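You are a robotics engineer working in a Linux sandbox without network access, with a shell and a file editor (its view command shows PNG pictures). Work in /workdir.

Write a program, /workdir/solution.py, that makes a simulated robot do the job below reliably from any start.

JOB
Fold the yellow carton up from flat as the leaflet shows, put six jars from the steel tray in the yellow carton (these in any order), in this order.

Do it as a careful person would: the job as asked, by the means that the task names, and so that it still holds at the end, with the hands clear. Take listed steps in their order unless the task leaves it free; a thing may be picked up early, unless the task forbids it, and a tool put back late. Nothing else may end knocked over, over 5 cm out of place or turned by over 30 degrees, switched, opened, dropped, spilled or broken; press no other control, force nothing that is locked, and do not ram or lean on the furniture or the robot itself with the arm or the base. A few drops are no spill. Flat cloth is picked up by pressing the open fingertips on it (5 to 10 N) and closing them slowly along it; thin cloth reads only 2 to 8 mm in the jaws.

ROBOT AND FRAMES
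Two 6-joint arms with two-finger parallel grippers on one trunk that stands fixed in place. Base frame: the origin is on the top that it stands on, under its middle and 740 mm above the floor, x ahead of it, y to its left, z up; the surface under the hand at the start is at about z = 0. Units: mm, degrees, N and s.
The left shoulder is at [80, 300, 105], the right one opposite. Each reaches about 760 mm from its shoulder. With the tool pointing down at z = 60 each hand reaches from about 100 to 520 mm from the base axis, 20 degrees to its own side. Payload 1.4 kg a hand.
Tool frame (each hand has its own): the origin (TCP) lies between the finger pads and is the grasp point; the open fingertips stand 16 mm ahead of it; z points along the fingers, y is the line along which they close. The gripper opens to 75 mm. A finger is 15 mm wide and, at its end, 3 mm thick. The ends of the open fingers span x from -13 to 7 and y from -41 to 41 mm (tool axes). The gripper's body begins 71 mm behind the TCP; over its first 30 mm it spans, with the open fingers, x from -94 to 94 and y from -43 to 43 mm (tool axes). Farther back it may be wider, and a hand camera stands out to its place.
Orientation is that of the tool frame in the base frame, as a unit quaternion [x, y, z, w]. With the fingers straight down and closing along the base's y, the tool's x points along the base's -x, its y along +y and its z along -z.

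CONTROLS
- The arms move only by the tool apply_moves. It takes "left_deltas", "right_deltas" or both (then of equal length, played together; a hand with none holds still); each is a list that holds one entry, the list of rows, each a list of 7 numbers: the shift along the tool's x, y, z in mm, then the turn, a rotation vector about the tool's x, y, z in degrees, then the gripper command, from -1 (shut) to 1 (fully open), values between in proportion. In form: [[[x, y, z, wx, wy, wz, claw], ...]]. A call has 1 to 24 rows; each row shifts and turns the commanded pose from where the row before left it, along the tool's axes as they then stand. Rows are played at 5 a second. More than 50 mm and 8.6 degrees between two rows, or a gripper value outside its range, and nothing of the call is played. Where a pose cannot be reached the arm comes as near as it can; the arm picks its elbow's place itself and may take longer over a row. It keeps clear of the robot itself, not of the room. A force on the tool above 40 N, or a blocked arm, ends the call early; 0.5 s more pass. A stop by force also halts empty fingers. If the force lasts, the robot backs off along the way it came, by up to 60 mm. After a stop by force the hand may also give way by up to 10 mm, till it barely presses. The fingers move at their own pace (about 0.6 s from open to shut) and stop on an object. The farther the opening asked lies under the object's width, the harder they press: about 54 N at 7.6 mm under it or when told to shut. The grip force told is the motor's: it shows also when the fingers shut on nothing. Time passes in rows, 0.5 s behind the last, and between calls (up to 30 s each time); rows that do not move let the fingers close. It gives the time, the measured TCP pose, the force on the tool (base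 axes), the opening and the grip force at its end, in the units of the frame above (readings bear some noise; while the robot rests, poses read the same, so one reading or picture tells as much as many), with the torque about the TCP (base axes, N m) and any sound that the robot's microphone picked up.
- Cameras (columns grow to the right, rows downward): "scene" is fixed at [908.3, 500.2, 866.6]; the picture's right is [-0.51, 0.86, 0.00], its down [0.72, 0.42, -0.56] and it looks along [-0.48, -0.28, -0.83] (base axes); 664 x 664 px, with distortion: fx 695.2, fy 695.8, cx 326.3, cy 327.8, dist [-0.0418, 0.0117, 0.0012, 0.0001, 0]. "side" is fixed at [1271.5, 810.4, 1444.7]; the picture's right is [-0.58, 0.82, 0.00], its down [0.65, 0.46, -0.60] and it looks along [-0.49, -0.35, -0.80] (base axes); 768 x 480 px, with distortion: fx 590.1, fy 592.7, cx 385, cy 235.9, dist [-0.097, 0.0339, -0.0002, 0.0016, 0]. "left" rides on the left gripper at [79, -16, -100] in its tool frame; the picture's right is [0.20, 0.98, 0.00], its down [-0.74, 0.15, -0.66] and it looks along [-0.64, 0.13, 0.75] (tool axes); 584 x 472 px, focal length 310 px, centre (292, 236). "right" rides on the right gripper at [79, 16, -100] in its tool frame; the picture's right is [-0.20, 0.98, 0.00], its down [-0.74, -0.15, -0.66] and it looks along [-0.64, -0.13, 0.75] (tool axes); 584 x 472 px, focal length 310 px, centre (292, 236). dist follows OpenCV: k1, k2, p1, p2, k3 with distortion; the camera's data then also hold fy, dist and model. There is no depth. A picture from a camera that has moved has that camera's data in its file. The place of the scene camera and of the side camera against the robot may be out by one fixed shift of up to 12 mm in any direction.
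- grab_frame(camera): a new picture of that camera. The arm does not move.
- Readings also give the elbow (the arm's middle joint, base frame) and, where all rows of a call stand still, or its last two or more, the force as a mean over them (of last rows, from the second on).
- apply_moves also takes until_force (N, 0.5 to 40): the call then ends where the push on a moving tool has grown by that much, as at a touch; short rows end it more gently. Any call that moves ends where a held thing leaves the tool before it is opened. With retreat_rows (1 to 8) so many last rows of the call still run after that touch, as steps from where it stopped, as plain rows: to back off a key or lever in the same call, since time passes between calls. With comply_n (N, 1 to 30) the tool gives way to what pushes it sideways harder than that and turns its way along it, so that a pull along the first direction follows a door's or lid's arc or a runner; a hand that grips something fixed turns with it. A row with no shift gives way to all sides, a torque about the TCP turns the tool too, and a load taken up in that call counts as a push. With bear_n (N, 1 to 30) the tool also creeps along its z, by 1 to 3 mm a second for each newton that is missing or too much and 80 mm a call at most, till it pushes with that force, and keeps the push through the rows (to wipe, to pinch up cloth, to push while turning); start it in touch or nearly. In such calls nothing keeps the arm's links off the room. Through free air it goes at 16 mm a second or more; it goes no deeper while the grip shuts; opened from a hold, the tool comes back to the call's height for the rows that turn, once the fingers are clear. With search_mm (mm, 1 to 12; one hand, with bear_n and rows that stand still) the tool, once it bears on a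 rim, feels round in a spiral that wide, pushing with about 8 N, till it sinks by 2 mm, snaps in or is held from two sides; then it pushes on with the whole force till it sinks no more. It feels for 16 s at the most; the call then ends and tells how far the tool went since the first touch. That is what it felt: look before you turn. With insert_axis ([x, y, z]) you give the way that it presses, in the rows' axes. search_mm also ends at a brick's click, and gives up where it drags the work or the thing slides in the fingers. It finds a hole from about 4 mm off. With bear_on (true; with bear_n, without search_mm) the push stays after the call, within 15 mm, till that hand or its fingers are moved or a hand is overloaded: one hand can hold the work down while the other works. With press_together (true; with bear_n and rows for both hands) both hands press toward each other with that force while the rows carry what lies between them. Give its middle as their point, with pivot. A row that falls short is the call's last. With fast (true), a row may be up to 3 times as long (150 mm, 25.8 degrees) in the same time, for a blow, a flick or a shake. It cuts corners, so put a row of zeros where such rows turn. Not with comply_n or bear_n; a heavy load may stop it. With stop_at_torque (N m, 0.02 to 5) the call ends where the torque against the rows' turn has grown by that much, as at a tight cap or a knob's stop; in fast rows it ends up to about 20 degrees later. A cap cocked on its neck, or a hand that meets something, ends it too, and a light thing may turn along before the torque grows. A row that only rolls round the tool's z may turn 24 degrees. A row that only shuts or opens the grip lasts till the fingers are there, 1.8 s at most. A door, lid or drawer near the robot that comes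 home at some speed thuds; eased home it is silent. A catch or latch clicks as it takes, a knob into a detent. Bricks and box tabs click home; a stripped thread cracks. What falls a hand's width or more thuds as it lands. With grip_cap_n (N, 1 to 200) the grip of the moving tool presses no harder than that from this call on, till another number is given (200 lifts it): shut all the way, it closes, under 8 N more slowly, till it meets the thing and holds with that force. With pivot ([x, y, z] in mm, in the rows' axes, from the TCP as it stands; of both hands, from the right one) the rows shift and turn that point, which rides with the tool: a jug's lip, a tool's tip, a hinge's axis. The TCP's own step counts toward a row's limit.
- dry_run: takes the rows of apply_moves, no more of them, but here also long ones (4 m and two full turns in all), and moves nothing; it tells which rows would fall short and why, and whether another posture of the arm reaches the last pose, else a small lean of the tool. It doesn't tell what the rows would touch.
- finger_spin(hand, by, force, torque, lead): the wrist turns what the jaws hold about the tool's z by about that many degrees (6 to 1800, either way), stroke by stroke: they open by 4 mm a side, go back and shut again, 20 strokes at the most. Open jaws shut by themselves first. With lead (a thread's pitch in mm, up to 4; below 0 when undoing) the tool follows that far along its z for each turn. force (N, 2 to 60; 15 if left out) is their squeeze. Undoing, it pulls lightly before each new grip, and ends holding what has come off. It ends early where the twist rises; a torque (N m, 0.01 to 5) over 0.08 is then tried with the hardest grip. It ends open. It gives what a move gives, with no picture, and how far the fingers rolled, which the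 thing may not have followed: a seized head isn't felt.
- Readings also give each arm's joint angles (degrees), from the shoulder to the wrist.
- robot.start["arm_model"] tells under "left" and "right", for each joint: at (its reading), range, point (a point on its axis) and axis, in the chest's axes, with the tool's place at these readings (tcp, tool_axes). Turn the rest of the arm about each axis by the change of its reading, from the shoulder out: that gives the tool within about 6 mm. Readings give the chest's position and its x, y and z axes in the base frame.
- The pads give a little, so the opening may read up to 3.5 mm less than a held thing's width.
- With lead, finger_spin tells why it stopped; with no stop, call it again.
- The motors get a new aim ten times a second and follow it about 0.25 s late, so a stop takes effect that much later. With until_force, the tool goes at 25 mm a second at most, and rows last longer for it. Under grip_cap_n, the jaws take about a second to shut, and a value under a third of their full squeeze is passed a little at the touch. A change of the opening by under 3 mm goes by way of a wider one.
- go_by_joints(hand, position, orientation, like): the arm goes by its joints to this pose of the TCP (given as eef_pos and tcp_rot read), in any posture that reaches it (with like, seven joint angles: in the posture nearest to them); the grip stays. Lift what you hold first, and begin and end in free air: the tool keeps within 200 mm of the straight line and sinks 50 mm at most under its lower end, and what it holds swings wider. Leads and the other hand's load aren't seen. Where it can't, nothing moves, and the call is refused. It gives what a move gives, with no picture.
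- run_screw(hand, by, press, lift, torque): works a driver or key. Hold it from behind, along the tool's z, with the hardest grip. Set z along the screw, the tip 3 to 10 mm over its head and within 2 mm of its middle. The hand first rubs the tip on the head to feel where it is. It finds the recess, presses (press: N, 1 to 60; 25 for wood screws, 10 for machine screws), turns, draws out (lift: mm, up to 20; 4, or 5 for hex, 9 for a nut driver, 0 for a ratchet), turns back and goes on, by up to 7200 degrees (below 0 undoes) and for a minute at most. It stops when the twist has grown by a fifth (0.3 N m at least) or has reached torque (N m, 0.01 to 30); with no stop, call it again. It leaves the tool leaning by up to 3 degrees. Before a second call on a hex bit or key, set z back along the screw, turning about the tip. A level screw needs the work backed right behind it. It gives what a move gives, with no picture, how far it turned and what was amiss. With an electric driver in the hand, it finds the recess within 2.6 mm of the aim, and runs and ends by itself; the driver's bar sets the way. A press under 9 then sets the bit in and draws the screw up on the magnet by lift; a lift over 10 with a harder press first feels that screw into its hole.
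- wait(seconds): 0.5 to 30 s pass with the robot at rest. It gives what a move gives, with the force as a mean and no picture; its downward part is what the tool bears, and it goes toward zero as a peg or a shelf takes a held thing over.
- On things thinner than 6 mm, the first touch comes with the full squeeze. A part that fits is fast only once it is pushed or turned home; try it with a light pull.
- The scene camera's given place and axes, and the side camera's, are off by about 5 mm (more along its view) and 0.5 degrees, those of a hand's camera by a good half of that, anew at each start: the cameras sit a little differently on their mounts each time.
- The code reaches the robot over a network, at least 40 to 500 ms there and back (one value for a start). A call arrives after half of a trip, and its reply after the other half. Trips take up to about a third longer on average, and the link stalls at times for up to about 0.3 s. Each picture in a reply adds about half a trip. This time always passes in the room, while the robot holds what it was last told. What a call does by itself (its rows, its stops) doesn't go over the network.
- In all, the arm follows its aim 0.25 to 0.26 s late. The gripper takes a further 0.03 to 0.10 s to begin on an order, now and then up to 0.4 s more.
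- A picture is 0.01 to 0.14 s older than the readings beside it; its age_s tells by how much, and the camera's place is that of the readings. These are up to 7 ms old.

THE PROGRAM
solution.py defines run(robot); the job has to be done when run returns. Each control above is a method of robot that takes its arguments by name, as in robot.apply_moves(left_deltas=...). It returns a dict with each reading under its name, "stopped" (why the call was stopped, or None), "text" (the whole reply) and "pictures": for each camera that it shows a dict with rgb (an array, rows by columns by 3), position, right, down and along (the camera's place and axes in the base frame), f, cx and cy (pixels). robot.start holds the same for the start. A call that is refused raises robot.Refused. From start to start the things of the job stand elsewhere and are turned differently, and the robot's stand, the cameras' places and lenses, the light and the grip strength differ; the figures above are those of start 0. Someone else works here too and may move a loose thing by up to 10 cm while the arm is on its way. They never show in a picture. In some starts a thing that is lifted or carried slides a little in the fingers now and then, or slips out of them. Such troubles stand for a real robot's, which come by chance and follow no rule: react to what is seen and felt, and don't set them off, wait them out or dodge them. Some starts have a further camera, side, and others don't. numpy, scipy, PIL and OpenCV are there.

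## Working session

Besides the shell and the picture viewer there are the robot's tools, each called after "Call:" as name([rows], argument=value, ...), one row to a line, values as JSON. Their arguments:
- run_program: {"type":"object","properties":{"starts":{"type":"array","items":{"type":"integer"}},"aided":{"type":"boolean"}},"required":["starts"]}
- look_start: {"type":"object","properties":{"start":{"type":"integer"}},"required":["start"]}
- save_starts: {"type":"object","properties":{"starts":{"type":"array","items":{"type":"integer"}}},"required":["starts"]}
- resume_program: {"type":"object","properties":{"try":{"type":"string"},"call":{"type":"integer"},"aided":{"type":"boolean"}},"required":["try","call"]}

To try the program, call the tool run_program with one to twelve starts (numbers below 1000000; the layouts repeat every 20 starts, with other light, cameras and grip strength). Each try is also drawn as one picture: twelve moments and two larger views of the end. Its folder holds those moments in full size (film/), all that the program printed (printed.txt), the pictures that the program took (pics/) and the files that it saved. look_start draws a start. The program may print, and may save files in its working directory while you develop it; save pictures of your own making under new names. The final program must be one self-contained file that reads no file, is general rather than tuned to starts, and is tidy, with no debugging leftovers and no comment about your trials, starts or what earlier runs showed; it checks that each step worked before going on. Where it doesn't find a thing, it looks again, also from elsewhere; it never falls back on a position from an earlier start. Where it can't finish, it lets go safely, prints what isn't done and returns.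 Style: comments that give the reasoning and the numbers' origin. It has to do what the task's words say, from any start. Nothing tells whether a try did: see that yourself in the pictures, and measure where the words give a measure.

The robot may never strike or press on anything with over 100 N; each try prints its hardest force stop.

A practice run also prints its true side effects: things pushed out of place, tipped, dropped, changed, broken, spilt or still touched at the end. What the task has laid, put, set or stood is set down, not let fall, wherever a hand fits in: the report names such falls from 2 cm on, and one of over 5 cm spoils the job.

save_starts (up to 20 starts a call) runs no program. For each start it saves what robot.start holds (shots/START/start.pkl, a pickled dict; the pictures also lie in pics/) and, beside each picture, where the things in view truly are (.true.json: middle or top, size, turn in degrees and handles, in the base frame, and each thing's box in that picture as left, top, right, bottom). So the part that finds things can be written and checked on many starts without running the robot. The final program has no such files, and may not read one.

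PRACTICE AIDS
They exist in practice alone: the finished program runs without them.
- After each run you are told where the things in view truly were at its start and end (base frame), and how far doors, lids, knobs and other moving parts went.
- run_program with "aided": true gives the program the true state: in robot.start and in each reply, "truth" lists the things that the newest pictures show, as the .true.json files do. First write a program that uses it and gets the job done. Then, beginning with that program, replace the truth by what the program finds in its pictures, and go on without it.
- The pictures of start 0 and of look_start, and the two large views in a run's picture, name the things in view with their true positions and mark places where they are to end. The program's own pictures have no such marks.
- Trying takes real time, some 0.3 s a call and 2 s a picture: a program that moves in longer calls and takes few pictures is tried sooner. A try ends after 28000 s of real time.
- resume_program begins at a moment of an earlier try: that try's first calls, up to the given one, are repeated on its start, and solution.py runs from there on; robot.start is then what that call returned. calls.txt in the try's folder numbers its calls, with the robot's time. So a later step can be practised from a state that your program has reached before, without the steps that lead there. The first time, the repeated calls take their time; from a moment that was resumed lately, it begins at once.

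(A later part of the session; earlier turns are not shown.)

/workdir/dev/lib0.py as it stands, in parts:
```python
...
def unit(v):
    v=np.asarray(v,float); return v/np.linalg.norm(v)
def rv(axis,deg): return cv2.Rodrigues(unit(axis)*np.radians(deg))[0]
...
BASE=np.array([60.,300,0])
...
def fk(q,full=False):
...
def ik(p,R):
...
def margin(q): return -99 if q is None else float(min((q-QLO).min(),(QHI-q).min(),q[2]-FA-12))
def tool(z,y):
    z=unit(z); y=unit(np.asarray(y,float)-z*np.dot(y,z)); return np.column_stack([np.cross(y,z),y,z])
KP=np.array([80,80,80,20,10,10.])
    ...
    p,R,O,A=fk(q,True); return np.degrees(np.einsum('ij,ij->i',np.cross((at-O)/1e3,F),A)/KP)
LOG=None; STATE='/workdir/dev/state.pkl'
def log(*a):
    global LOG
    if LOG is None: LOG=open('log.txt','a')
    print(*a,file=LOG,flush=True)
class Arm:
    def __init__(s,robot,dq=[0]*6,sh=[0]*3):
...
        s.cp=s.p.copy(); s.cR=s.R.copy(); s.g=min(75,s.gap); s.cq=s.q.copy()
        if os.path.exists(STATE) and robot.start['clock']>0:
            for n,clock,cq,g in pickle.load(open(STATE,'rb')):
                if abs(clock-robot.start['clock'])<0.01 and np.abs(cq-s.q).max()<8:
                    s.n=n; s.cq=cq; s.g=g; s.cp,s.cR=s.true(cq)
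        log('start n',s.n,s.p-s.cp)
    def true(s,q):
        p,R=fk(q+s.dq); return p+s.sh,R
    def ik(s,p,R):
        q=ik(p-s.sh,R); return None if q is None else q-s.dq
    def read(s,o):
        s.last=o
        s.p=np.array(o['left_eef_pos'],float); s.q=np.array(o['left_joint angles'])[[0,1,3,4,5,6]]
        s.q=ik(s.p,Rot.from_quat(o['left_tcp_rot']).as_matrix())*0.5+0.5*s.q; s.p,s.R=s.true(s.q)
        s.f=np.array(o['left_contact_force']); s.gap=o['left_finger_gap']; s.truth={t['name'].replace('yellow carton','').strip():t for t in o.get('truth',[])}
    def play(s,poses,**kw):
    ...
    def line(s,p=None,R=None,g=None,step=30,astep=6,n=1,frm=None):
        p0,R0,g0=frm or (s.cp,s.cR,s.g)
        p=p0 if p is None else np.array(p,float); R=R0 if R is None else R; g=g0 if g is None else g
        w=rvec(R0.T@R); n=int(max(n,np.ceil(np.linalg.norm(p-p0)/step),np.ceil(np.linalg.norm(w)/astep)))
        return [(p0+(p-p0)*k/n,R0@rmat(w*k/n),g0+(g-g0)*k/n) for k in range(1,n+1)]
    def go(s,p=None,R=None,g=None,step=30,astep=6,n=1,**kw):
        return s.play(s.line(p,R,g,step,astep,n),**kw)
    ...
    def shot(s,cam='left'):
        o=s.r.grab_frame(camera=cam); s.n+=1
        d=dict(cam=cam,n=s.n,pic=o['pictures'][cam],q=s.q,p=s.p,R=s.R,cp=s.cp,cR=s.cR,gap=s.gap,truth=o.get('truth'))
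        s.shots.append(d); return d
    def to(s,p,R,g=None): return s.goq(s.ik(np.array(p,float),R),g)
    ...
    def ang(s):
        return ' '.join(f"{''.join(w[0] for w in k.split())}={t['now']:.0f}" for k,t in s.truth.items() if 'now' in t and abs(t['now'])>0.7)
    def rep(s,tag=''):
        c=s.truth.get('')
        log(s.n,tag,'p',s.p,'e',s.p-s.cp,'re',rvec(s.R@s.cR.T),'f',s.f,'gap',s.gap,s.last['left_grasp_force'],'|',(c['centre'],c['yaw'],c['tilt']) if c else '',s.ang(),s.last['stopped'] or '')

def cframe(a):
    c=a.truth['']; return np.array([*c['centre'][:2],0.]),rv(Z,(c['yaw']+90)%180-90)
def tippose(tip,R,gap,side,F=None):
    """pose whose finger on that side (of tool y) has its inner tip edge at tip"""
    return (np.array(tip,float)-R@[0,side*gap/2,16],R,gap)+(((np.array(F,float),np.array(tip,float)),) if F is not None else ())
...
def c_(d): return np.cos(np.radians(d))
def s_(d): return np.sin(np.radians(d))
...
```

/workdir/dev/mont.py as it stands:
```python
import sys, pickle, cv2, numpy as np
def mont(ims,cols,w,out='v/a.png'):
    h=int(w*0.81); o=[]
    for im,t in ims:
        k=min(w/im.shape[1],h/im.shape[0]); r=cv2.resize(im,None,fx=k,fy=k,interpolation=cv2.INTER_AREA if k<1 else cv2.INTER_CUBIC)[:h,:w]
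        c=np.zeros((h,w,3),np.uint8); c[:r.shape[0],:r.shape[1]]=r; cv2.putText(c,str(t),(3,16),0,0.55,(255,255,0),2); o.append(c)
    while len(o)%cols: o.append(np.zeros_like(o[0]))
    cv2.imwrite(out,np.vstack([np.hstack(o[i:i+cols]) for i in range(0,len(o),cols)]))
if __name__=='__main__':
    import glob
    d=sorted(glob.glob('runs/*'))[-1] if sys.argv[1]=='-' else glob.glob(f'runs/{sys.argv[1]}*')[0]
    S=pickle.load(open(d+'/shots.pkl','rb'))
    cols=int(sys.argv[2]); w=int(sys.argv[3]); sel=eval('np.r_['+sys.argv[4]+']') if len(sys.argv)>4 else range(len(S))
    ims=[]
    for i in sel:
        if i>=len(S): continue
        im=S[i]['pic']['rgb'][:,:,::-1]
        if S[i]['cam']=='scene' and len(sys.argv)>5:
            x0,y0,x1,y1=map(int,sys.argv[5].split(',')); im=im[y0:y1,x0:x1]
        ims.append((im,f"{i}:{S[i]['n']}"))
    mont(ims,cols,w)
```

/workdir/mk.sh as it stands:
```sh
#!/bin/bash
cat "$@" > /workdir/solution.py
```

View /workdir/v/a.png

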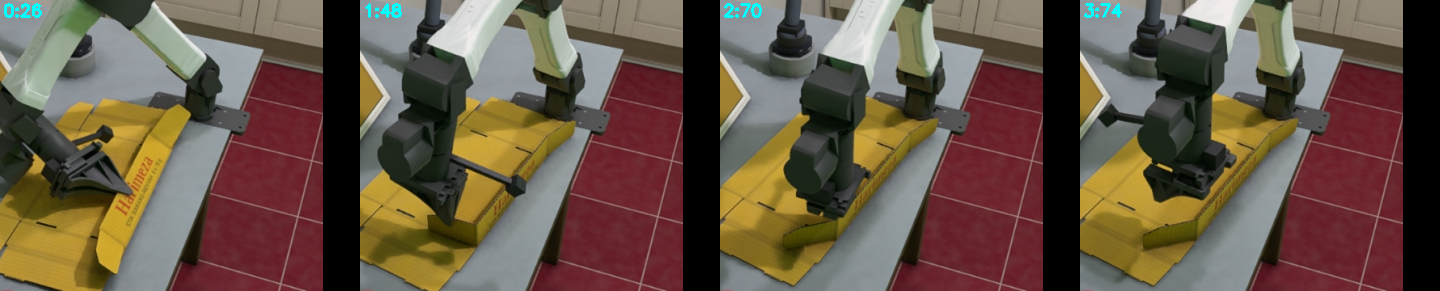

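```bash
cd /workdir; ls -l --time-style=full-iso runs/008_start8/ | awk '{print $7,$9}'; head -3 runs/008_start8/calls.txt; sed -n 30,34p runs/008_start8/calls.txt; cat > dev/e.py <<'EOF'
def lift(a,C,CR,edge,out,top,N,cap,pi=0,tilt0=2.5,dstep=5):
    """edge: point on the flap's free edge; out: outward direction"""
    ax=np.cross(out,Z); A=edge-out*67+3*Z
    def Rf(t,sg): return rv(ax,t)@tool(-Z*c_(pi)+ax*s_(pi)*np.sign(ax@unit(edge-BASE)),sg*out)
    sg=max((1,-1),key=lambda sg:min(margin(a.ik(*tippose(A,Rf(t,sg),70,-sg)[:2])) for t in (0,top)))
    R=Rf(-tilt0,sg)
    a.to(*tippose(A+30*Z,R,75,-sg)); a.go(*tippose(A+2*Z,R,75,-sg),step=10)
    a.play([tippose(A,R,75,-sg,[0,0,-f]) for f in (4,N/2,N)])
    P=[tippose(A,R,g,-sg,[0,0,-N]) for g in (72,69,67,67,67,67)]
    a.play([(p[0],p[1],0,p[3]) for p in P],grip_cap_n=cap); a.rep(f'N{N} cap{cap} pi{pi}')
    g=a.gap; A=a.p+a.R@[0,-sg*g/2,16]; A[2]=3
    for t0,t1 in ((0,top*.3),(top*.3,top*.6),(top*.6,top)):
        P=[tippose(A,Rf(t,sg),g,-sg,[0,0,-N]) for t in np.linspace(t0,t1,int((t1-t0)/dstep)+2)[1:]]
        a.play([(p[0],p[1],0,p[3]) for p in P]); log('      ',t1,a.gap,a.last['left_grasp_force'],a.f,a.ang())
    R=Rf(top,sg); g=a.gap
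    a.play([tippose(A,R,min(75,g+10),-sg,[0,0,-f]) for f in (N*.7,N*.3,0)],grip_cap_n=200); a.go(a.cp+[0,0,30]); a.rep('  rest')
@guard
def run(a):
    for s,N,cap in ((1,20,8),(-1,20,12)):
        C,CR=cframe(a)
        if s<0: lift(a,C,CR,C+CR@[70,-144.4,0],-CR[:,1],35,N,cap,20)
        else: lift(a,C,CR,C+CR@[50,144.4,0],CR[:,1],40,N,cap,0)
    C,CR=cframe(a); lift(a,C,CR,C+CR@[241.6,0,0],CR[:,0],45,20,10,0)
    a.shot('scene')
EOF
./mk.sh dev/lib0.py dev/e.py; python3 dev/mock.py 8
```

```text
 
00:00:00.000000000 calls.txt
18:54:42.755715703 data.pkl
18:55:09.877081275 film
00:00:00.000000000 film.png
18:54:40.381080258 log.txt
18:54:42.731836314 pics
18:44:21.477173515 printed.txt
18:54:42.757080340 shots.pkl
18:44:20.170887113 solution.py
1 1.6 s apply_moves
2 3.0 s apply_moves
3 8.2 s apply_moves
30 74.9 s apply_moves
31 76.0 s apply_moves
32 77.7 s apply_moves
33 79.1 s apply_moves
34 80.9 s apply_moves
MOCK FAIL [('run', 'C,CR=cframe(a); lift(a,C,CR,C+CR@[241.6,0,0],CR[:,0],45,20,10,0)'), ('lift', 'a.play([tippose(A,R,min(75,g+10),-sg,[0,0,-f]) for f in (N*.7,N*.3,0)]')] RuntimeError('row too long [  0.5 -48.8 -15.7   8.6   0.9  -2.3  -0.7]')
```

```bash
cd /workdir; for d in runs/00[2-8]*; do echo $d $(( $(stat -c %Y $d/printed.txt) - $(stat -c %Y $d/solution.py) )) $(( $(stat -c %Y $d/pics) - $(stat -c %Y $d/solution.py) )) $(( $(stat -c %Y $d/film) - $(stat -c %Y $d/solution.py) )) $(tail -1 $d/calls.txt); done; python3 - <<'EOF'
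s=open('/workdir/dev/lib0.py').read()
s=s.replace("log(s.n,tag,'p'","log(s.n,f\"{s.last['clock']:.0f}s/{time.time()-T0:.0f}\",tag,'p'").replace("LOG=None; STATE","T0=time.time(); LOG=None; STATE",1)
s=s.replace("log('start n',s.n,","log('start n',s.n,robot.start['clock'],")
open('/workdir/dev/lib0.py','w').write(s)
EOF
sed -i 's/g=a.gap/g=max(a.gap,45)/g' dev/e.py;  ./mk.sh dev/lib0.py dev/e.py; python3 dev/mock.py 8
```

```text
runs/002_start0 40 35 88 13 10.4 s wait
runs/003_start8 1 130 144 49 46.5 s grab_frame
runs/004_start8 1 100 131 33 33.7 s grab_frame
runs/005_start8 1 61 116 17 17.1 s apply_moves
runs/006_start8 1 1 51 4 7.0 s apply_moves
runs/007_start8 1 293 329 35 120.9 s grab_frame
runs/008_start8 1 622 649 106 226.0 s grab_frame
MOCK ok
```

Call:
run_program(starts=[8], aided=true)

```text
start 8: the program ran to its end; ended at 38 s after 26 calls; force stops 0; side effects: carton left side is still touched; picture: runs/009_start8/film.png
truly, at the start (base frame, mm): yellow carton middle [293.0, 197.0, 2.0], turned 179.0 degrees; jar middle [710.0, 294.0, 54.0], turned 161.0 degrees; yellow carton inside top [293.0, 193.0, 3.0], turned 179.0 degrees; jar middle [794.0, 275.0, 54.0], turned 178.0 degrees; jar middle [755.0, 104.0, 54.0], turned 153.0 degrees; jar middle [691.0, 208.0, 54.0], turned 170.0 degrees; jar middle [775.0, 189.0, 54.0], turned -174.0 degrees; jar middle [671.0, 123.0, 54.0], turned 175.0 degrees; yellow carton left front ear middle [464.0, 311.0, 2.0], turned to 0.0 degrees (shut 90.0, open 0.0); yellow carton front wall middle [295.0, 315.0, 2.0], turned to 0.0 degrees (shut 90.0, open 0.0); yellow carton left outer wall middle [450.0, 194.0, 2.0], turned to 0.0 degrees (shut 90.0, open 0.0); yellow carton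 left wall top middle [480.0, 194.0, 2.0], turned to 0.0 degrees (shut 90.0, open 0.0); leaflet middle [362.0, -116.0, 133.0], turned -178.0 degrees; yellow carton left inner wall middle [510.0, 193.0, 2.0], turned to 0.0 degrees (shut 90.0, open 0.0); yellow carton left back ear middle [460.0, 77.0, 2.0], turned to 0.0 degrees (shut 90.0, open 0.0); yellow carton back wall middle [291.0, 79.0, 2.0], turned to 0.0 degrees (shut 90.0, open 0.0)
truly, at the end (base frame, mm): yellow carton middle [303.0, 194.0, 2.0], turned 179.0 degrees; jar middle [710.0, 294.0, 54.0], turned 161.0 degrees; yellow carton inside top [303.0, 190.0, 3.0], turned 179.0 degrees; jar middle [794.0, 275.0, 54.0], turned 178.0 degrees; jar middle [755.0, 104.0, 54.0], turned 153.0 degrees; jar middle [691.0, 208.0, 54.0], turned 170.0 degrees; jar middle [775.0, 189.0, 54.0], turned -174.0 degrees; jar middle [671.0, 123.0, 54.0], turned 175.0 degrees; yellow carton left outer wall middle [461.0, 190.0, 1.0], turned to -0.1 degrees (shut 90.0, open 0.0); yellow carton left wall top middle [491.0, 190.0, 2.0], turned to 3.5 degrees (shut 90.0, open 0.0); yellow carton left inner wall middle [520.0, 189.0, 3.0], turned to -1.4 degrees (shut 90.0, open 0.0); yellow carton left front ear middle [475.0, 307.0, 2.0], turned to 0.2 degrees (shut 90.0, open 0.0); yellow carton left back ear middle [470.0, 73.0, 2.0], turned to 0.1 degrees (shut 90.0, open 0.0); leaflet middle [362.0, -116.0, 133.0], turned -178.0 degrees; yellow carton front wall middle [306.0, 312.0, 2.0], turned to 0.3 degrees (shut 90.0, open 0.0); yellow carton back wall middle [301.0, 75.0, 2.0], turned to 0.2 degrees (shut 90.0, open 0.0)
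truly, parts that move: yellow carton left front ear turns from 90 (shut) to 0 (open) degrees: 0 at the start, 0 to 0.2 on the way, 0.2 at the end; yellow carton front wall turns from 90 (shut) to 0 (open) degrees: 0 at the start, 0 to 0.6 on the way, 0.3 at the end; yellow carton left outer wall turns from 90 (shut) to 0 (open) degrees: 0 at the start, -0.2 to 0.2 on the way, -0.1 at the end; yellow carton left wall top turns from 90 (shut) to 0 (open) degrees: 0 at the start, 0 to 10 on the way, 3.5 at the end; yellow carton left inner wall turns from 90 (shut) to 0 (open) degrees: 0 at the start, -1.4 to 9.5 on the way, -1.4 at the end; yellow carton left back ear turns from 90 (shut) to 0 (open) degrees: 0 at the start, 0 to 0.1 on the way, 0.1 at the end; yellow carton back wall turns from 90 (shut) to 0 (open) degrees: 0 at the start, 0 to 0.2 on the way, 0.2 at the end; yellow carton right front ear turns from 90 (shut) to 0 (open) degrees: 0 at the start, 0 to 0.2 on the way, 0.2 at the end
```

```bash
cd /workdir; ./L
```

```text
start n 0 0.0 [0. 0. 0.]
4 6s/15 N20 cap8 pi0 p [343.7 312.8 17.1] e [-1.2 5.2 -0.4] re [1.3 0.5 0.1] f [3.4 0.4 22.2] gap 59.3 11.8 | ([293, 198, 2.0], 179, 0) 
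 12.0 43.4 0.2 [1.6 0.4 10.6] 
 24.0 23.2 0.1 [-0.4 -0.4 17.2] 
 40 0.0 42.4 [-2.7 2. 9.7] 
9 12s/36 rest p [344.7 297.4 63.7] e [1.4 3.8 0.8] re [1.1 -0. 0. ] f [-1. 1.2 -2.6] gap 55.0 0.1 | ([294, 206, 2.0], -179, 0) 
13 18s/51 N20 cap12 pi20 p [356.9 91.9 18.4] e [-3.5 -3.8 1.9] re [-1.3 1. 0.6] f [0.4 -1.1 21.7] gap 67.7 8.9 | ([294, 204, 2.0], -180, 0) 
 10.5 44.8 0.1 [1. 0. 21.9] 
 21.0 10.1 0.2 [-2.9 7.7 19.8] 
 35 0.3 28.1 [1.8 1.5 13.9] 
18 26s/74 rest p [353.9 110.5 60.7] e [-2. -1.6 -0.4] re [-0.9 0.5 -0.6] f [-1.1 -0.5 -3.4] gap 54.6 0.1 | ([296, 193, 2.0], 179, 0) 
22 33s/90 N20 cap10 pi0 p [507.6 191. 17.1] e [2.9 1.6 -0.4] re [0.5 -0.6 -0.5] f [0.2 0.6 18.7] gap 64.0 13.2 | ([297, 193, 2.0], 179, 0) lwt=1 
 13.5 63.6 7.8 [2.9 0.1 20.4] liw=10 lwt=10
 27.0 45.2 0.1 [-2.4 1.9 18.9] lwt=3 liw=-1
 45 7.4 0.0 [-3.6 1.2 16.4] lwt=4 liw=-1
FAIL [('run', 'C,CR=cframe(a); lift(a,C,CR,C+CR@[241.6,0,0],CR[:,0],45,20,10,0)'), ('lift', 'a.play([tippose(A,R,min(75,g+10),-sg,[0,0,-f]) for f in (N*.7,N*.3,0)]')] Refused('row 2 steps farther than a row can; nothing 
```

```bash
cd /workdir
cat > dev/r.py <<'EOF'
import sys; sys.path.insert(0,'dev')
from lib0 import *
def ok(p,R):
    q=ik(p,R)
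    if q is None: return -99
    w=p-R@W2T-BASE
    return min(margin(q),(np.hypot(w[0],w[1])-130)/5,160-q[2],q[4]-12,168-q[4])
print('hinge point y=370; rows delta, cols x; best margin/pitch')
for top in (100,148):
  print('top',top)
  for dl in range(45,200,15):
    row=[]
    for x in range(220,480,40):
        out=np.array([c_(dl),s_(dl),0]); ax=np.cross(out,Z); H=np.array([x,370,1.5]); best=(-99,0,0)
        for sg in (1,-1):
            for pi in (0,10,-10,20,-20,30,-30,40,-40):
                m=99
                for ph in (40,70,100,top):
                    d=out*c_(ph)+Z*s_(ph); n=Z*c_(ph)-out*s_(ph); z=-d*c_(pi)+ax*s_(pi)
                    m=min(m,ok(H+30*d-16*z,tool(z,sg*n)))
                if min(m,8)>best[0]+.5: best=(min(m,8),pi,sg)
        row.append(f'{best[0]:4.0f}/{best[1]:3d}{"+" if best[2]>0 else "-"}')
    print(dl,*row)
EOF
python3 dev/r.py
```

```text
hinge point y=370; rows delta, cols x; best margin/pitch
top 100
45    2/ 40+    1/ 40+   -0/ 40+   -2/ 40+   -5/ 40+   -9/ 40+  -14/ 40+
60   -0/ 20-    2/ 40-    5/ 30+    5/ 40+    4/ 40-    2/ 40-   -2/ 40-
75    2/ 10-    6/ 20-    8/ 30-    8/ 30-    8/ 30-    8/ 30-    8/ 30-
90    8/ 10-    8/ 10-    8/ 10-    8/ 10-    8/ 20-    8/ 20-    8/ 20-
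105    8/  0-    8/  0-    8/  0-    8/  0-    8/  0-    8/  0-    8/ 10-
120    8/  0-    8/  0-    8/  0-    8/  0-    8/  0-    8/  0-    8/  0-
135    8/  0-    8/  0-    8/  0-    8/  0-    8/  0-    8/  0-    8/ 10-
150    8/  0-    8/  0-    8/  0-    8/  0-    8/  0-    8/  0-    8/ 10-
165    8/-10-    8/-10-    8/-10-    8/-10-    8/  0-    8/  0-    8/ 40+
180    8/-20-    8/-20-    8/-20-    8/-20-    8/-20-    8/ 40+    8/ 10+
195    8/-40-    8/-40-    8/ 40+    8/ 40+    8/ 30+    8/-30-    6/-10-
top 148
45   -7/ 40+  -11/  0-  -15/ 10-  -19/ 20-  -18/ 40+  -10/ 40+  -14/ 40+
60   -2/ 10-   -5/ 10-   -8/ 20-   -8/ 20-   -6/ 30-   -6/ 40-   -2/ 40-
75    2/ 10-    4/ 20-    5/ 20-    4/ 20-    7/ 30-    8/ 30-    8/ 30-
90    8/ 10-    8/ 10-    8/ 10-    8/ 10-    8/ 20-    8/ 20-    8/ 20-
105    8/  0-    8/  0-    8/ 10-    8/ 10-    8/ 10-    8/ 20-    8/ 20-
120    8/ 10-    8/ 20-    8/ 20-    8/ 20-    8/ 30-    8/ 30-    8/ 30-
135    3/ 10-    4/ 20-   -1/ 30-    1/ 30-   -4/ 30-    2/ 40-   -5/ 40-
150   -1/ 20-   -5/ 20-  -12/ 20-  -14/ 30-  -15/ 40-  -10/ 40+  -18/ 40+
165   -8/ 10-  -12/ 20-  -17/ 10+  -16/ 40+  -18/ 40+  -29/ 40+  -99/  0-
180   -7/ 40+   -8/ 40+  -14/ 40+  -22/ 40+  -33/ 40+  -99/  0-  -99/  0-
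195   -7/ 40+  -14/ 40+  -21/ 40+  -31/-40-  -46/-40-  -99/  0-  -99/  0-
```

```bash
cd /workdir; ls; ls dev runs; cat dev/lib0.py
```

```text
L
dev
mk.sh
pics
runs
shots
solution.py
start0
v
dev:
cal1.py
cal2.pkl
cal2.py
cal3.py
e.py
k.py
kp.py
lib0.py
mock.py
mont.py
r.py
state.pkl

runs:
002_start0
003_start8
004_start8
005_start8
006_start8
007_start8
008_start8
009_start8
import numpy as np, cv2, json, time, pickle, os
from scipy.spatial.transform import Rotation as Rot
np.set_printoptions(precision=1, suppress=True, linewidth=200)
def unit(v):
    v=np.asarray(v,float); return v/np.linalg.norm(v)
def rv(axis,deg): return cv2.Rodrigues(unit(axis)*np.radians(deg))[0]
def rvec(R): return np.degrees(Rot.from_matrix(R).as_rotvec())
def rmat(w): return cv2.Rodrigues(np.radians(np.asarray(w,float)))[0]
DOWN=np.diag([-1.,1,-1])
X,Y,Z=np.eye(3)
BASE=np.array([60.,300,0])
QLO=np.array([-148,-88,2,-88,2,-118.]); QHI=np.array([173,118,175,88,178,118.])
FORE=np.hypot(245,60); FA=np.degrees(np.arctan2(60,245)); W2T=np.array([44,0,166.3])
def fk(q,full=False):
    R1=rv(Z,-q[0]); s=BASE+R1@[20,0,105]
    R2=R1@rv(Y,q[1]); e=s+R2@[0,0,264]
    R3=R2@rv(Y,q[2]-90); j4=e+R3@[245,0,60]
    R4=R3@rv(Y,q[3]-90); w=j4+R4@[0,0,-74]
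    R5=R4@rv(X,q[4]-90); R=R5@rv(Z,q[5])@DOWN
    p=w+R@W2T
    if full: return p,R,np.array([BASE,s,e,j4,w,w]),np.array([-Z,R1[:,1],R1[:,1],R1[:,1],R4[:,0],R5[:,2]])
    return p,R
def ik(p,R):
    w=p-R@W2T-BASE
    q1=-np.degrees(np.arctan2(w[1],w[0])); R1=rv(Z,-q1); z=R1.T@R[:,2]
    q5=90+np.degrees(np.arcsin(np.clip(z[1],-1,1))); th=np.degrees(np.arctan2(z[0],z[2]))%360
    r=np.hypot(w[0],w[1])-20-74*np.sin(np.radians(th)); h=w[2]-105-74*np.cos(np.radians(th))
    c=(r*r+h*h-264**2-FORE**2)/(2*264*FORE)
    if abs(c)>1: return None
    b=np.arccos(c); q2=np.degrees(np.arctan2(r,h)-np.arctan2(FORE*np.sin(b),264+FORE*np.cos(b))); q3=np.degrees(b)+FA
    M=(R1@rv(Y,th-180)@rv(X,q5-90)).T@R@DOWN
    return np.array([q1,q2,q3,th-q2-q3,q5,np.degrees(np.arctan2(M[1,0],M[0,0]))])
def margin(q): return -99 if q is None else float(min((q-QLO).min(),(QHI-q).min(),q[2]-FA-12))
def tool(z,y):
    z=unit(z); y=unit(np.asarray(y,float)-z*np.dot(y,z)); return np.column_stack([np.cross(y,z),y,z])
KP=np.array([80,80,80,20,10,10.])
def give(q,F,at):
    p,R,O,A=fk(q,True); return np.degrees(np.einsum('ij,ij->i',np.cross((at-O)/1e3,F),A)/KP)
T0=time.time(); LOG=None; STATE='/workdir/dev/state.pkl'
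def log(*a):
    global LOG
    if LOG is None: LOG=open('log.txt','a')
    print(*a,file=LOG,flush=True)
class Arm:
    def __init__(s,robot,dq=[0]*6,sh=[0]*3):
        s.r=robot; s.dq=np.array(dq,float); s.sh=np.array(sh,float); s.read(robot.start); s.shots=[]; s.data=[]; s.n=0
        s.cp=s.p.copy(); s.cR=s.R.copy(); s.g=min(75,s.gap); s.cq=s.q.copy()
        if os.path.exists(STATE) and robot.start['clock']>0:
            for n,clock,cq,g in pickle.load(open(STATE,'rb')):
                if abs(clock-robot.start['clock'])<0.01 and np.abs(cq-s.q).max()<8:
                    s.n=n; s.cq=cq; s.g=g; s.cp,s.cR=s.true(cq)
        log('start n',s.n,robot.start['clock'],s.p-s.cp)
    def true(s,q):
        p,R=fk(q+s.dq); return p+s.sh,R
    def ik(s,p,R):
        q=ik(p-s.sh,R); return None if q is None else q-s.dq
    def read(s,o):
        s.last=o
        s.p=np.array(o['left_eef_pos'],float); s.q=np.array(o['left_joint angles'])[[0,1,3,4,5,6]]
        s.q=ik(s.p,Rot.from_quat(o['left_tcp_rot']).as_matrix())*0.5+0.5*s.q; s.p,s.R=s.true(s.q)
        s.f=np.array(o['left_contact_force']); s.gap=o['left_finger_gap']; s.truth={t['name'].replace('yellow carton','').strip():t for t in o.get('truth',[])}
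    def play(s,poses,**kw):
        for p,R,g,*_ in poses:
            m=margin(s.ik(p,R))
            if m<0.5: raise RuntimeError(f'unreachable {p} {s.ik(p,R)}')
        for i in range(0,len(poses),24):
            rows=[]
            for p,R,g,*F in poses[i:i+24]:
                p0,R0=fk(s.cq); s.cq=s.ik(p,R); s.cq=s.cq+(give(s.cq+s.dq,F[0][0],F[0][1]-s.sh) if F else 0); p1,R1=fk(s.cq)
                rows.append([float(x) for x in (*(R0.T@(p1-p0)),*rvec(R0.T@R1),np.clip(g/37.5-1,-1,1))]); s.cp,s.cR,s.g=np.array(p,float),R,g
            o=s.r.apply_moves(left_deltas=[rows],**kw); s.n+=1
            s.read(o); H=pickle.load(open(STATE,'rb')) if os.path.exists(STATE) else []; H.append((s.n,o['clock'],s.cq,s.g)); pickle.dump(H[-3000:],open(STATE,'wb'))
            s.data.append((s.q,s.cq,s.f,o['left_torque']))
            extra=[l for l in o['text'].split('\n') if not l.startswith(('left_','right_','chest','clock','left joints allow','right joints allow'))]
            if extra: log('   !',extra)
            if o['stopped']: break
        return o
    def line(s,p=None,R=None,g=None,step=30,astep=6,n=1,frm=None):
        p0,R0,g0=frm or (s.cp,s.cR,s.g)
        p=p0 if p is None else np.array(p,float); R=R0 if R is None else R; g=g0 if g is None else g
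        w=rvec(R0.T@R); n=int(max(n,np.ceil(np.linalg.norm(p-p0)/step),np.ceil(np.linalg.norm(w)/astep)))
        return [(p0+(p-p0)*k/n,R0@rmat(w*k/n),g0+(g-g0)*k/n) for k in range(1,n+1)]
    def go(s,p=None,R=None,g=None,step=30,astep=6,n=1,**kw):
        return s.play(s.line(p,R,g,step,astep,n),**kw)
    def goq(s,q,g=None,step=40,astep=8):
        q0=s.cq; q=np.array(q,float); g=s.g if g is None else g
        for n in range(1,200):
            P=[s.true(q0+(q-q0)*k/n) for k in range(n+1)]
            if all(np.linalg.norm(a[0]-b[0])<step and np.linalg.norm(rvec(a[1].T@b[1]))<astep for a,b in zip(P,P[1:])): break
        return s.play([(p,R,g) for p,R in P[1:]])
    def shot(s,cam='left'):
        o=s.r.grab_frame(camera=cam); s.n+=1
        d=dict(cam=cam,n=s.n,pic=o['pictures'][cam],q=s.q,p=s.p,R=s.R,cp=s.cp,cR=s.cR,gap=s.gap,truth=o.get('truth'))
        s.shots.append(d); return d
    def to(s,p,R,g=None): return s.goq(s.ik(np.array(p,float),R),g)
    def save(s): pickle.dump(s.data,open('data.pkl','wb')); pickle.dump(s.shots,open('shots.pkl','wb'))
    def ang(s):
        return ' '.join(f"{''.join(w[0] for w in k.split())}={t['now']:.0f}" for k,t in s.truth.items() if 'now' in t and abs(t['now'])>0.7)
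    def rep(s,tag=''):
        c=s.truth.get('')
        log(s.n,f"{s.last['clock']:.0f}s/{time.time()-T0:.0f}",tag,'p',s.p,'e',s.p-s.cp,'re',rvec(s.R@s.cR.T),'f',s.f,'gap',s.gap,s.last['left_grasp_force'],'|',(c['centre'],c['yaw'],c['tilt']) if c else '',s.ang(),s.last['stopped'] or '')

def cframe(a):
    c=a.truth['']; return np.array([*c['centre'][:2],0.]),rv(Z,(c['yaw']+90)%180-90)
def tippose(tip,R,gap,side,F=None):
    """pose whose finger on that side (of tool y) has its inner tip edge at tip"""
    return (np.array(tip,float)-R@[0,side*gap/2,16],R,gap)+(((np.array(F,float),np.array(tip,float)),) if F is not None else ())
def guard(f):
    def run(robot):
        a=Arm(robot,DQ,SH)
        try: f(a)
        except Exception as e:
            import traceback; log('FAIL',[(f.name,f.line[:70]) for f in traceback.extract_tb(e.__traceback__)[1:3]],repr(e))
        a.save()
    return run
DQ=[-0.08,-0.59,0.93,-3.27,0.15,2.95]; SH=[-9.5,0.2,2.6]
def c_(d): return np.cos(np.radians(d))
def s_(d): return np.sin(np.radians(d))
def nearest_tool(a,p,z,y):
    best=None
    for sg in (1,-1):
        R=tool(z,sg*np.asarray(y)); q=a.ik(p,R)
        if margin(q)>1 and (best is None or abs(q[5])<best[0]): best=(abs(q[5]),sg)
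    return best[1]
def pick_sign(a,fn,angles):
    """fn(angle,sign,pitch)->(p,R); best sign and pitch for the joint margins"""
    best=max(((min(min(margin(a.ik(*fn(t,sg,pi)[:2])) for t in angles),8)-abs(pi)*0.02,sg,pi) for sg in (1,-1) for pi in range(-40,41,10)))
    log('   sign',best); return best[1:]
```

```bash
cd /workdir; cat dev/e.py; cat dev/mock.py; cat dev/mont.py; cat L; cat mk.sh
```

```text
def lift(a,C,CR,edge,out,top,N,cap,pi=0,tilt0=2.5,dstep=5):
    """edge: point on the flap's free edge; out: outward direction"""
    ax=np.cross(out,Z); A=edge-out*67+3*Z
    def Rf(t,sg): return rv(ax,t)@tool(-Z*c_(pi)+ax*s_(pi)*np.sign(ax@unit(edge-BASE)),sg*out)
    sg=max((1,-1),key=lambda sg:min(margin(a.ik(*tippose(A,Rf(t,sg),70,-sg)[:2])) for t in (0,top)))
    R=Rf(-tilt0,sg)
    a.to(*tippose(A+30*Z,R,75,-sg)); a.go(*tippose(A+2*Z,R,75,-sg),step=10)
    a.play([tippose(A,R,75,-sg,[0,0,-f]) for f in (4,N/2,N)])
    P=[tippose(A,R,g,-sg,[0,0,-N]) for g in (72,69,67,67,67,67)]
    a.play([(p[0],p[1],0,p[3]) for p in P],grip_cap_n=cap); a.rep(f'N{N} cap{cap} pi{pi}')
    g=max(a.gap,45); A=a.p+a.R@[0,-sg*g/2,16]; A[2]=3
    for t0,t1 in ((0,top*.3),(top*.3,top*.6),(top*.6,top)):
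        P=[tippose(A,Rf(t,sg),g,-sg,[0,0,-N]) for t in np.linspace(t0,t1,int((t1-t0)/dstep)+2)[1:]]
        a.play([(p[0],p[1],0,p[3]) for p in P]); log('      ',t1,a.gap,a.last['left_grasp_force'],a.f,a.ang())
    R=Rf(top,sg); g=max(a.gap,45)
    a.play([tippose(A,R,min(75,g+10),-sg,[0,0,-f]) for f in (N*.7,N*.3,0)],grip_cap_n=200); a.go(a.cp+[0,0,30]); a.rep('  rest')
@guard
def run(a):
    for s,N,cap in ((1,20,8),(-1,20,12)):
        C,CR=cframe(a)
        if s<0: lift(a,C,CR,C+CR@[70,-144.4,0],-CR[:,1],35,N,cap,20)
        else: lift(a,C,CR,C+CR@[50,144.4,0],CR[:,1],40,N,cap,0)
    C,CR=cframe(a); lift(a,C,CR,C+CR@[241.6,0,0],CR[:,0],45,20,10,0)
    a.shot('scene')
import sys,os,pickle,json,numpy as np
from scipy.spatial.transform import Rotation as Rot
os.makedirs('/tmp/mock',exist_ok=True); os.chdir('/tmp/mock')
if os.path.exists('log.txt'): os.remove('log.txt')
src=open('/workdir/solution.py').read().replace('/workdir/dev/state.pkl','/tmp/mock/state.pkl'); G={}; exec(compile(src,'solution.py','exec'),G)
st=int(sys.argv[1]); d=pickle.load(open(f'/workdir/shots/{st}/start.pkl','rb')); d['truth']=json.load(open(f'/workdir/shots/{st}/pics/000_scene.true.json'))['things']
if len(sys.argv)>2:
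    x,y,w=map(float,sys.argv[2].split(','))
    for t in d['truth']:
        if t['name']=='yellow carton': t['centre']=[x,y,2]; t['yaw']=w
for kv in sys.argv[3:]:
    k,v=kv.split('=')
    for t in d['truth']:
        if ''.join(w[0] for w in t['name'].split()[2:])==k: t['now']=float(v)
class R:
    start=d
    def __init__(s): s.p=np.array(d['left_eef_pos']); s.R=Rot.from_quat(d['left_tcp_rot']).as_matrix(); s.o=dict(d); s.o['text']=''
    def apply_moves(s,left_deltas,**k):
        for r in left_deltas[0]:
            if np.linalg.norm(r[:3])>50 or np.linalg.norm(r[3:6])>(8.6 if np.linalg.norm(r[:5])>1e-3 else 24): raise RuntimeError(f'row too long {np.round(r,1)}')
            s.p=s.p+s.R@r[:3]; s.R=s.R@G['rmat'](r[3:6])
        q=G['ik'](s.p,s.R); s.o=dict(s.o); s.o.update({'left_eef_pos':s.p,'left_tcp_rot':Rot.from_matrix(s.R).as_quat(),'left_joint angles':np.insert(q,2,0),'left_finger_gap':(r[6]+1)*37.5}); return s.o
    def wait(s,seconds): return s.o
    def grab_frame(s,camera): return s.o
G['run'](R())
t=open('log.txt').read(); print('MOCK',t[t.find('FAIL'):] if 'FAIL' in t else 'ok')
import sys, pickle, cv2, numpy as np
def mont(ims,cols,w,out='v/a.png'):
    h=int(w*0.81); o=[]
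    for im,t in ims:
        k=min(w/im.shape[1],h/im.shape[0]); r=cv2.resize(im,None,fx=k,fy=k,interpolation=cv2.INTER_AREA if k<1 else cv2.INTER_CUBIC)[:h,:w]
        c=np.zeros((h,w,3),np.uint8); c[:r.shape[0],:r.shape[1]]=r; cv2.putText(c,str(t),(3,16),0,0.55,(255,255,0),2); o.append(c)
    while len(o)%cols: o.append(np.zeros_like(o[0]))
    cv2.imwrite(out,np.vstack([np.hstack(o[i:i+cols]) for i in range(0,len(o),cols)]))
if __name__=='__main__':
    import glob
    d=sorted(glob.glob('runs/*'))[-1] if sys.argv[1]=='-' else glob.glob(f'runs/{sys.argv[1]}*')[0]
    S=pickle.load(open(d+'/shots.pkl','rb'))
    cols=int(sys.argv[2]); w=int(sys.argv[3]); sel=eval('np.r_['+sys.argv[4]+']') if len(sys.argv)>4 else range(len(S))
    ims=[]
    for i in sel:
        if i>=len(S): continue
        im=S[i]['pic']['rgb'][:,:,::-1]
        if S[i]['cam']=='scene' and len(sys.argv)>5:
            x0,y0,x1,y1=map(int,sys.argv[5].split(',')); im=im[y0:y1,x0:x1]
        ims.append((im,f"{i}:{S[i]['n']}"))
    mont(ims,cols,w)
#!/bin/bash
d=$(ls -d /workdir/runs/* | tail -1); cut -c1-${1:-220} $d/log.txt | sed 's/  */ /g; s/\[ /[/g; s/\.0,/,/g'
#!/bin/bash
cat "$@" > /workdir/solution.py
```

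View /workdir/start0/pics/000_scene.png

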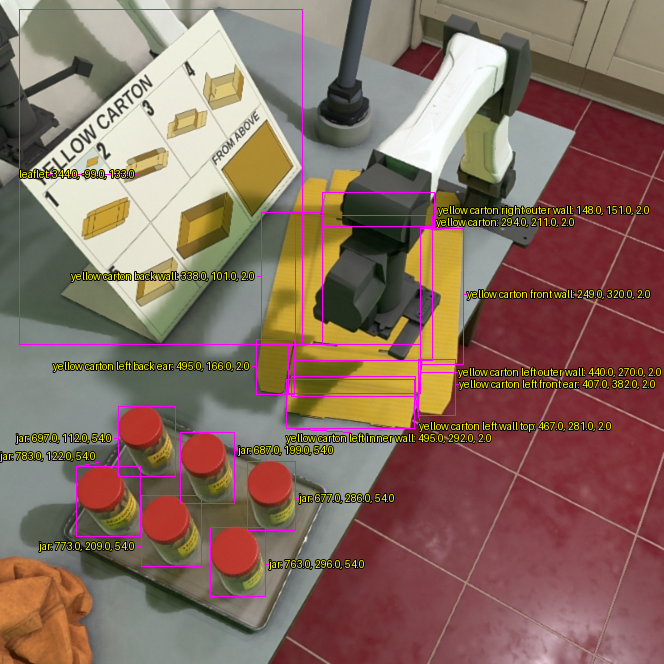

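```bash
cd /workdir; python3 - <<'E'
import json
t=json.load(open('shots/8/pics/000_scene.true.json'))
for x in t['things']:
    if x['name'] in('yellow carton','steel tray','leaflet') or 'front wall' in x['name']: print(x)
print([x['name'] for x in t['things']])
E
cat > dev/top.py <<'E'
import pickle,json,numpy as np,cv2,sys
def proj(pic,P):
    P=np.asarray(P,float)-pic['position']; c=np.stack([P@np.array(pic[k]) for k in('right','down','along')],-1)
    x,y=c[...,0]/c[...,2],c[...,1]/c[...,2]
    if 'dist' in pic:
        k1,k2,p1,p2,k3=pic['dist']; r=x*x+y*y; d=1+k1*r+k2*r*r+k3*r**3
        x,y=x*d+2*p1*x*y+p2*(r+2*x*x),y*d+p1*(r+2*y*y)+2*p2*x*y
    return np.stack([pic['f']*x+pic['cx'],pic.get('fy',pic['f'])*y+pic['cy']],-1)
if __name__=='__main__':
    ims=[]
    k=3.
    for s in range(20):
        d=pickle.load(open(f'shots/{s}/start.pkl','rb')); pic=d['pictures']['scene']
        xs,ys=np.meshgrid(np.arange(-60,900,k),np.arange(480,-120,-k))
        m=proj(pic,np.stack([xs,ys,0*xs],-1)).astype(np.float32)
        im=cv2.remap(pic['rgb'][:,:,::-1],m[...,0],m[...,1],1)
        cv2.line(im,(0,int((480-362)/k)),(400,int((480-362)/k)),(255,255,0),1); cv2.circle(im,(int(120/k),int(180/k)),int(45/k),(255,0,255),1)
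        cv2.putText(im,str(s),(3,16),0,0.6,(0,255,255),2); ims.append(im)
    cv2.imwrite('v/a.png',np.vstack([np.hstack(ims[i:i+4]) for i in range(0,20,4)]))
E
python3 dev/top.py
```

```text
{'name': 'yellow carton', 'centre': [293.0, 197.0, 2.0], 'size': [261.0, 183.0, 3.0], 'yaw': 179.0, 'tilt': 0, 'foot_top_z': [0.0, 3.0], 'box': [237, 205, 408, 350]}
{'name': 'yellow carton front wall', 'centre': [295.0, 315.0, 2.0], 'moves': 'turns', 'axis': [1.0, -0.02, 0.0], 'pivot': [294.0, 288.0, 2.0], 'now': 0.0, 'shut_open': [90.0, 0.0], 'box': [362, 238, 454, 360]}
{'name': 'leaflet', 'centre': [362.0, -116.0, 133.0], 'size': [420.0, 193.0, 265.0], 'yaw': -178.0, 'tilt': 0, 'foot_top_z': [0.0, 265.0], 'box': [-17, 15, 238, 364]}
['yellow carton', 'jar', 'yellow carton inside', 'jar', 'jar', 'jar', 'jar', 'jar', 'yellow carton left front ear', 'yellow carton front wall', 'yellow carton left outer wall', 'yellow carton left wall top', 'leaflet', 'yellow carton left inner wall', 'yellow carton left back ear', 'yellow carton back wall']
```

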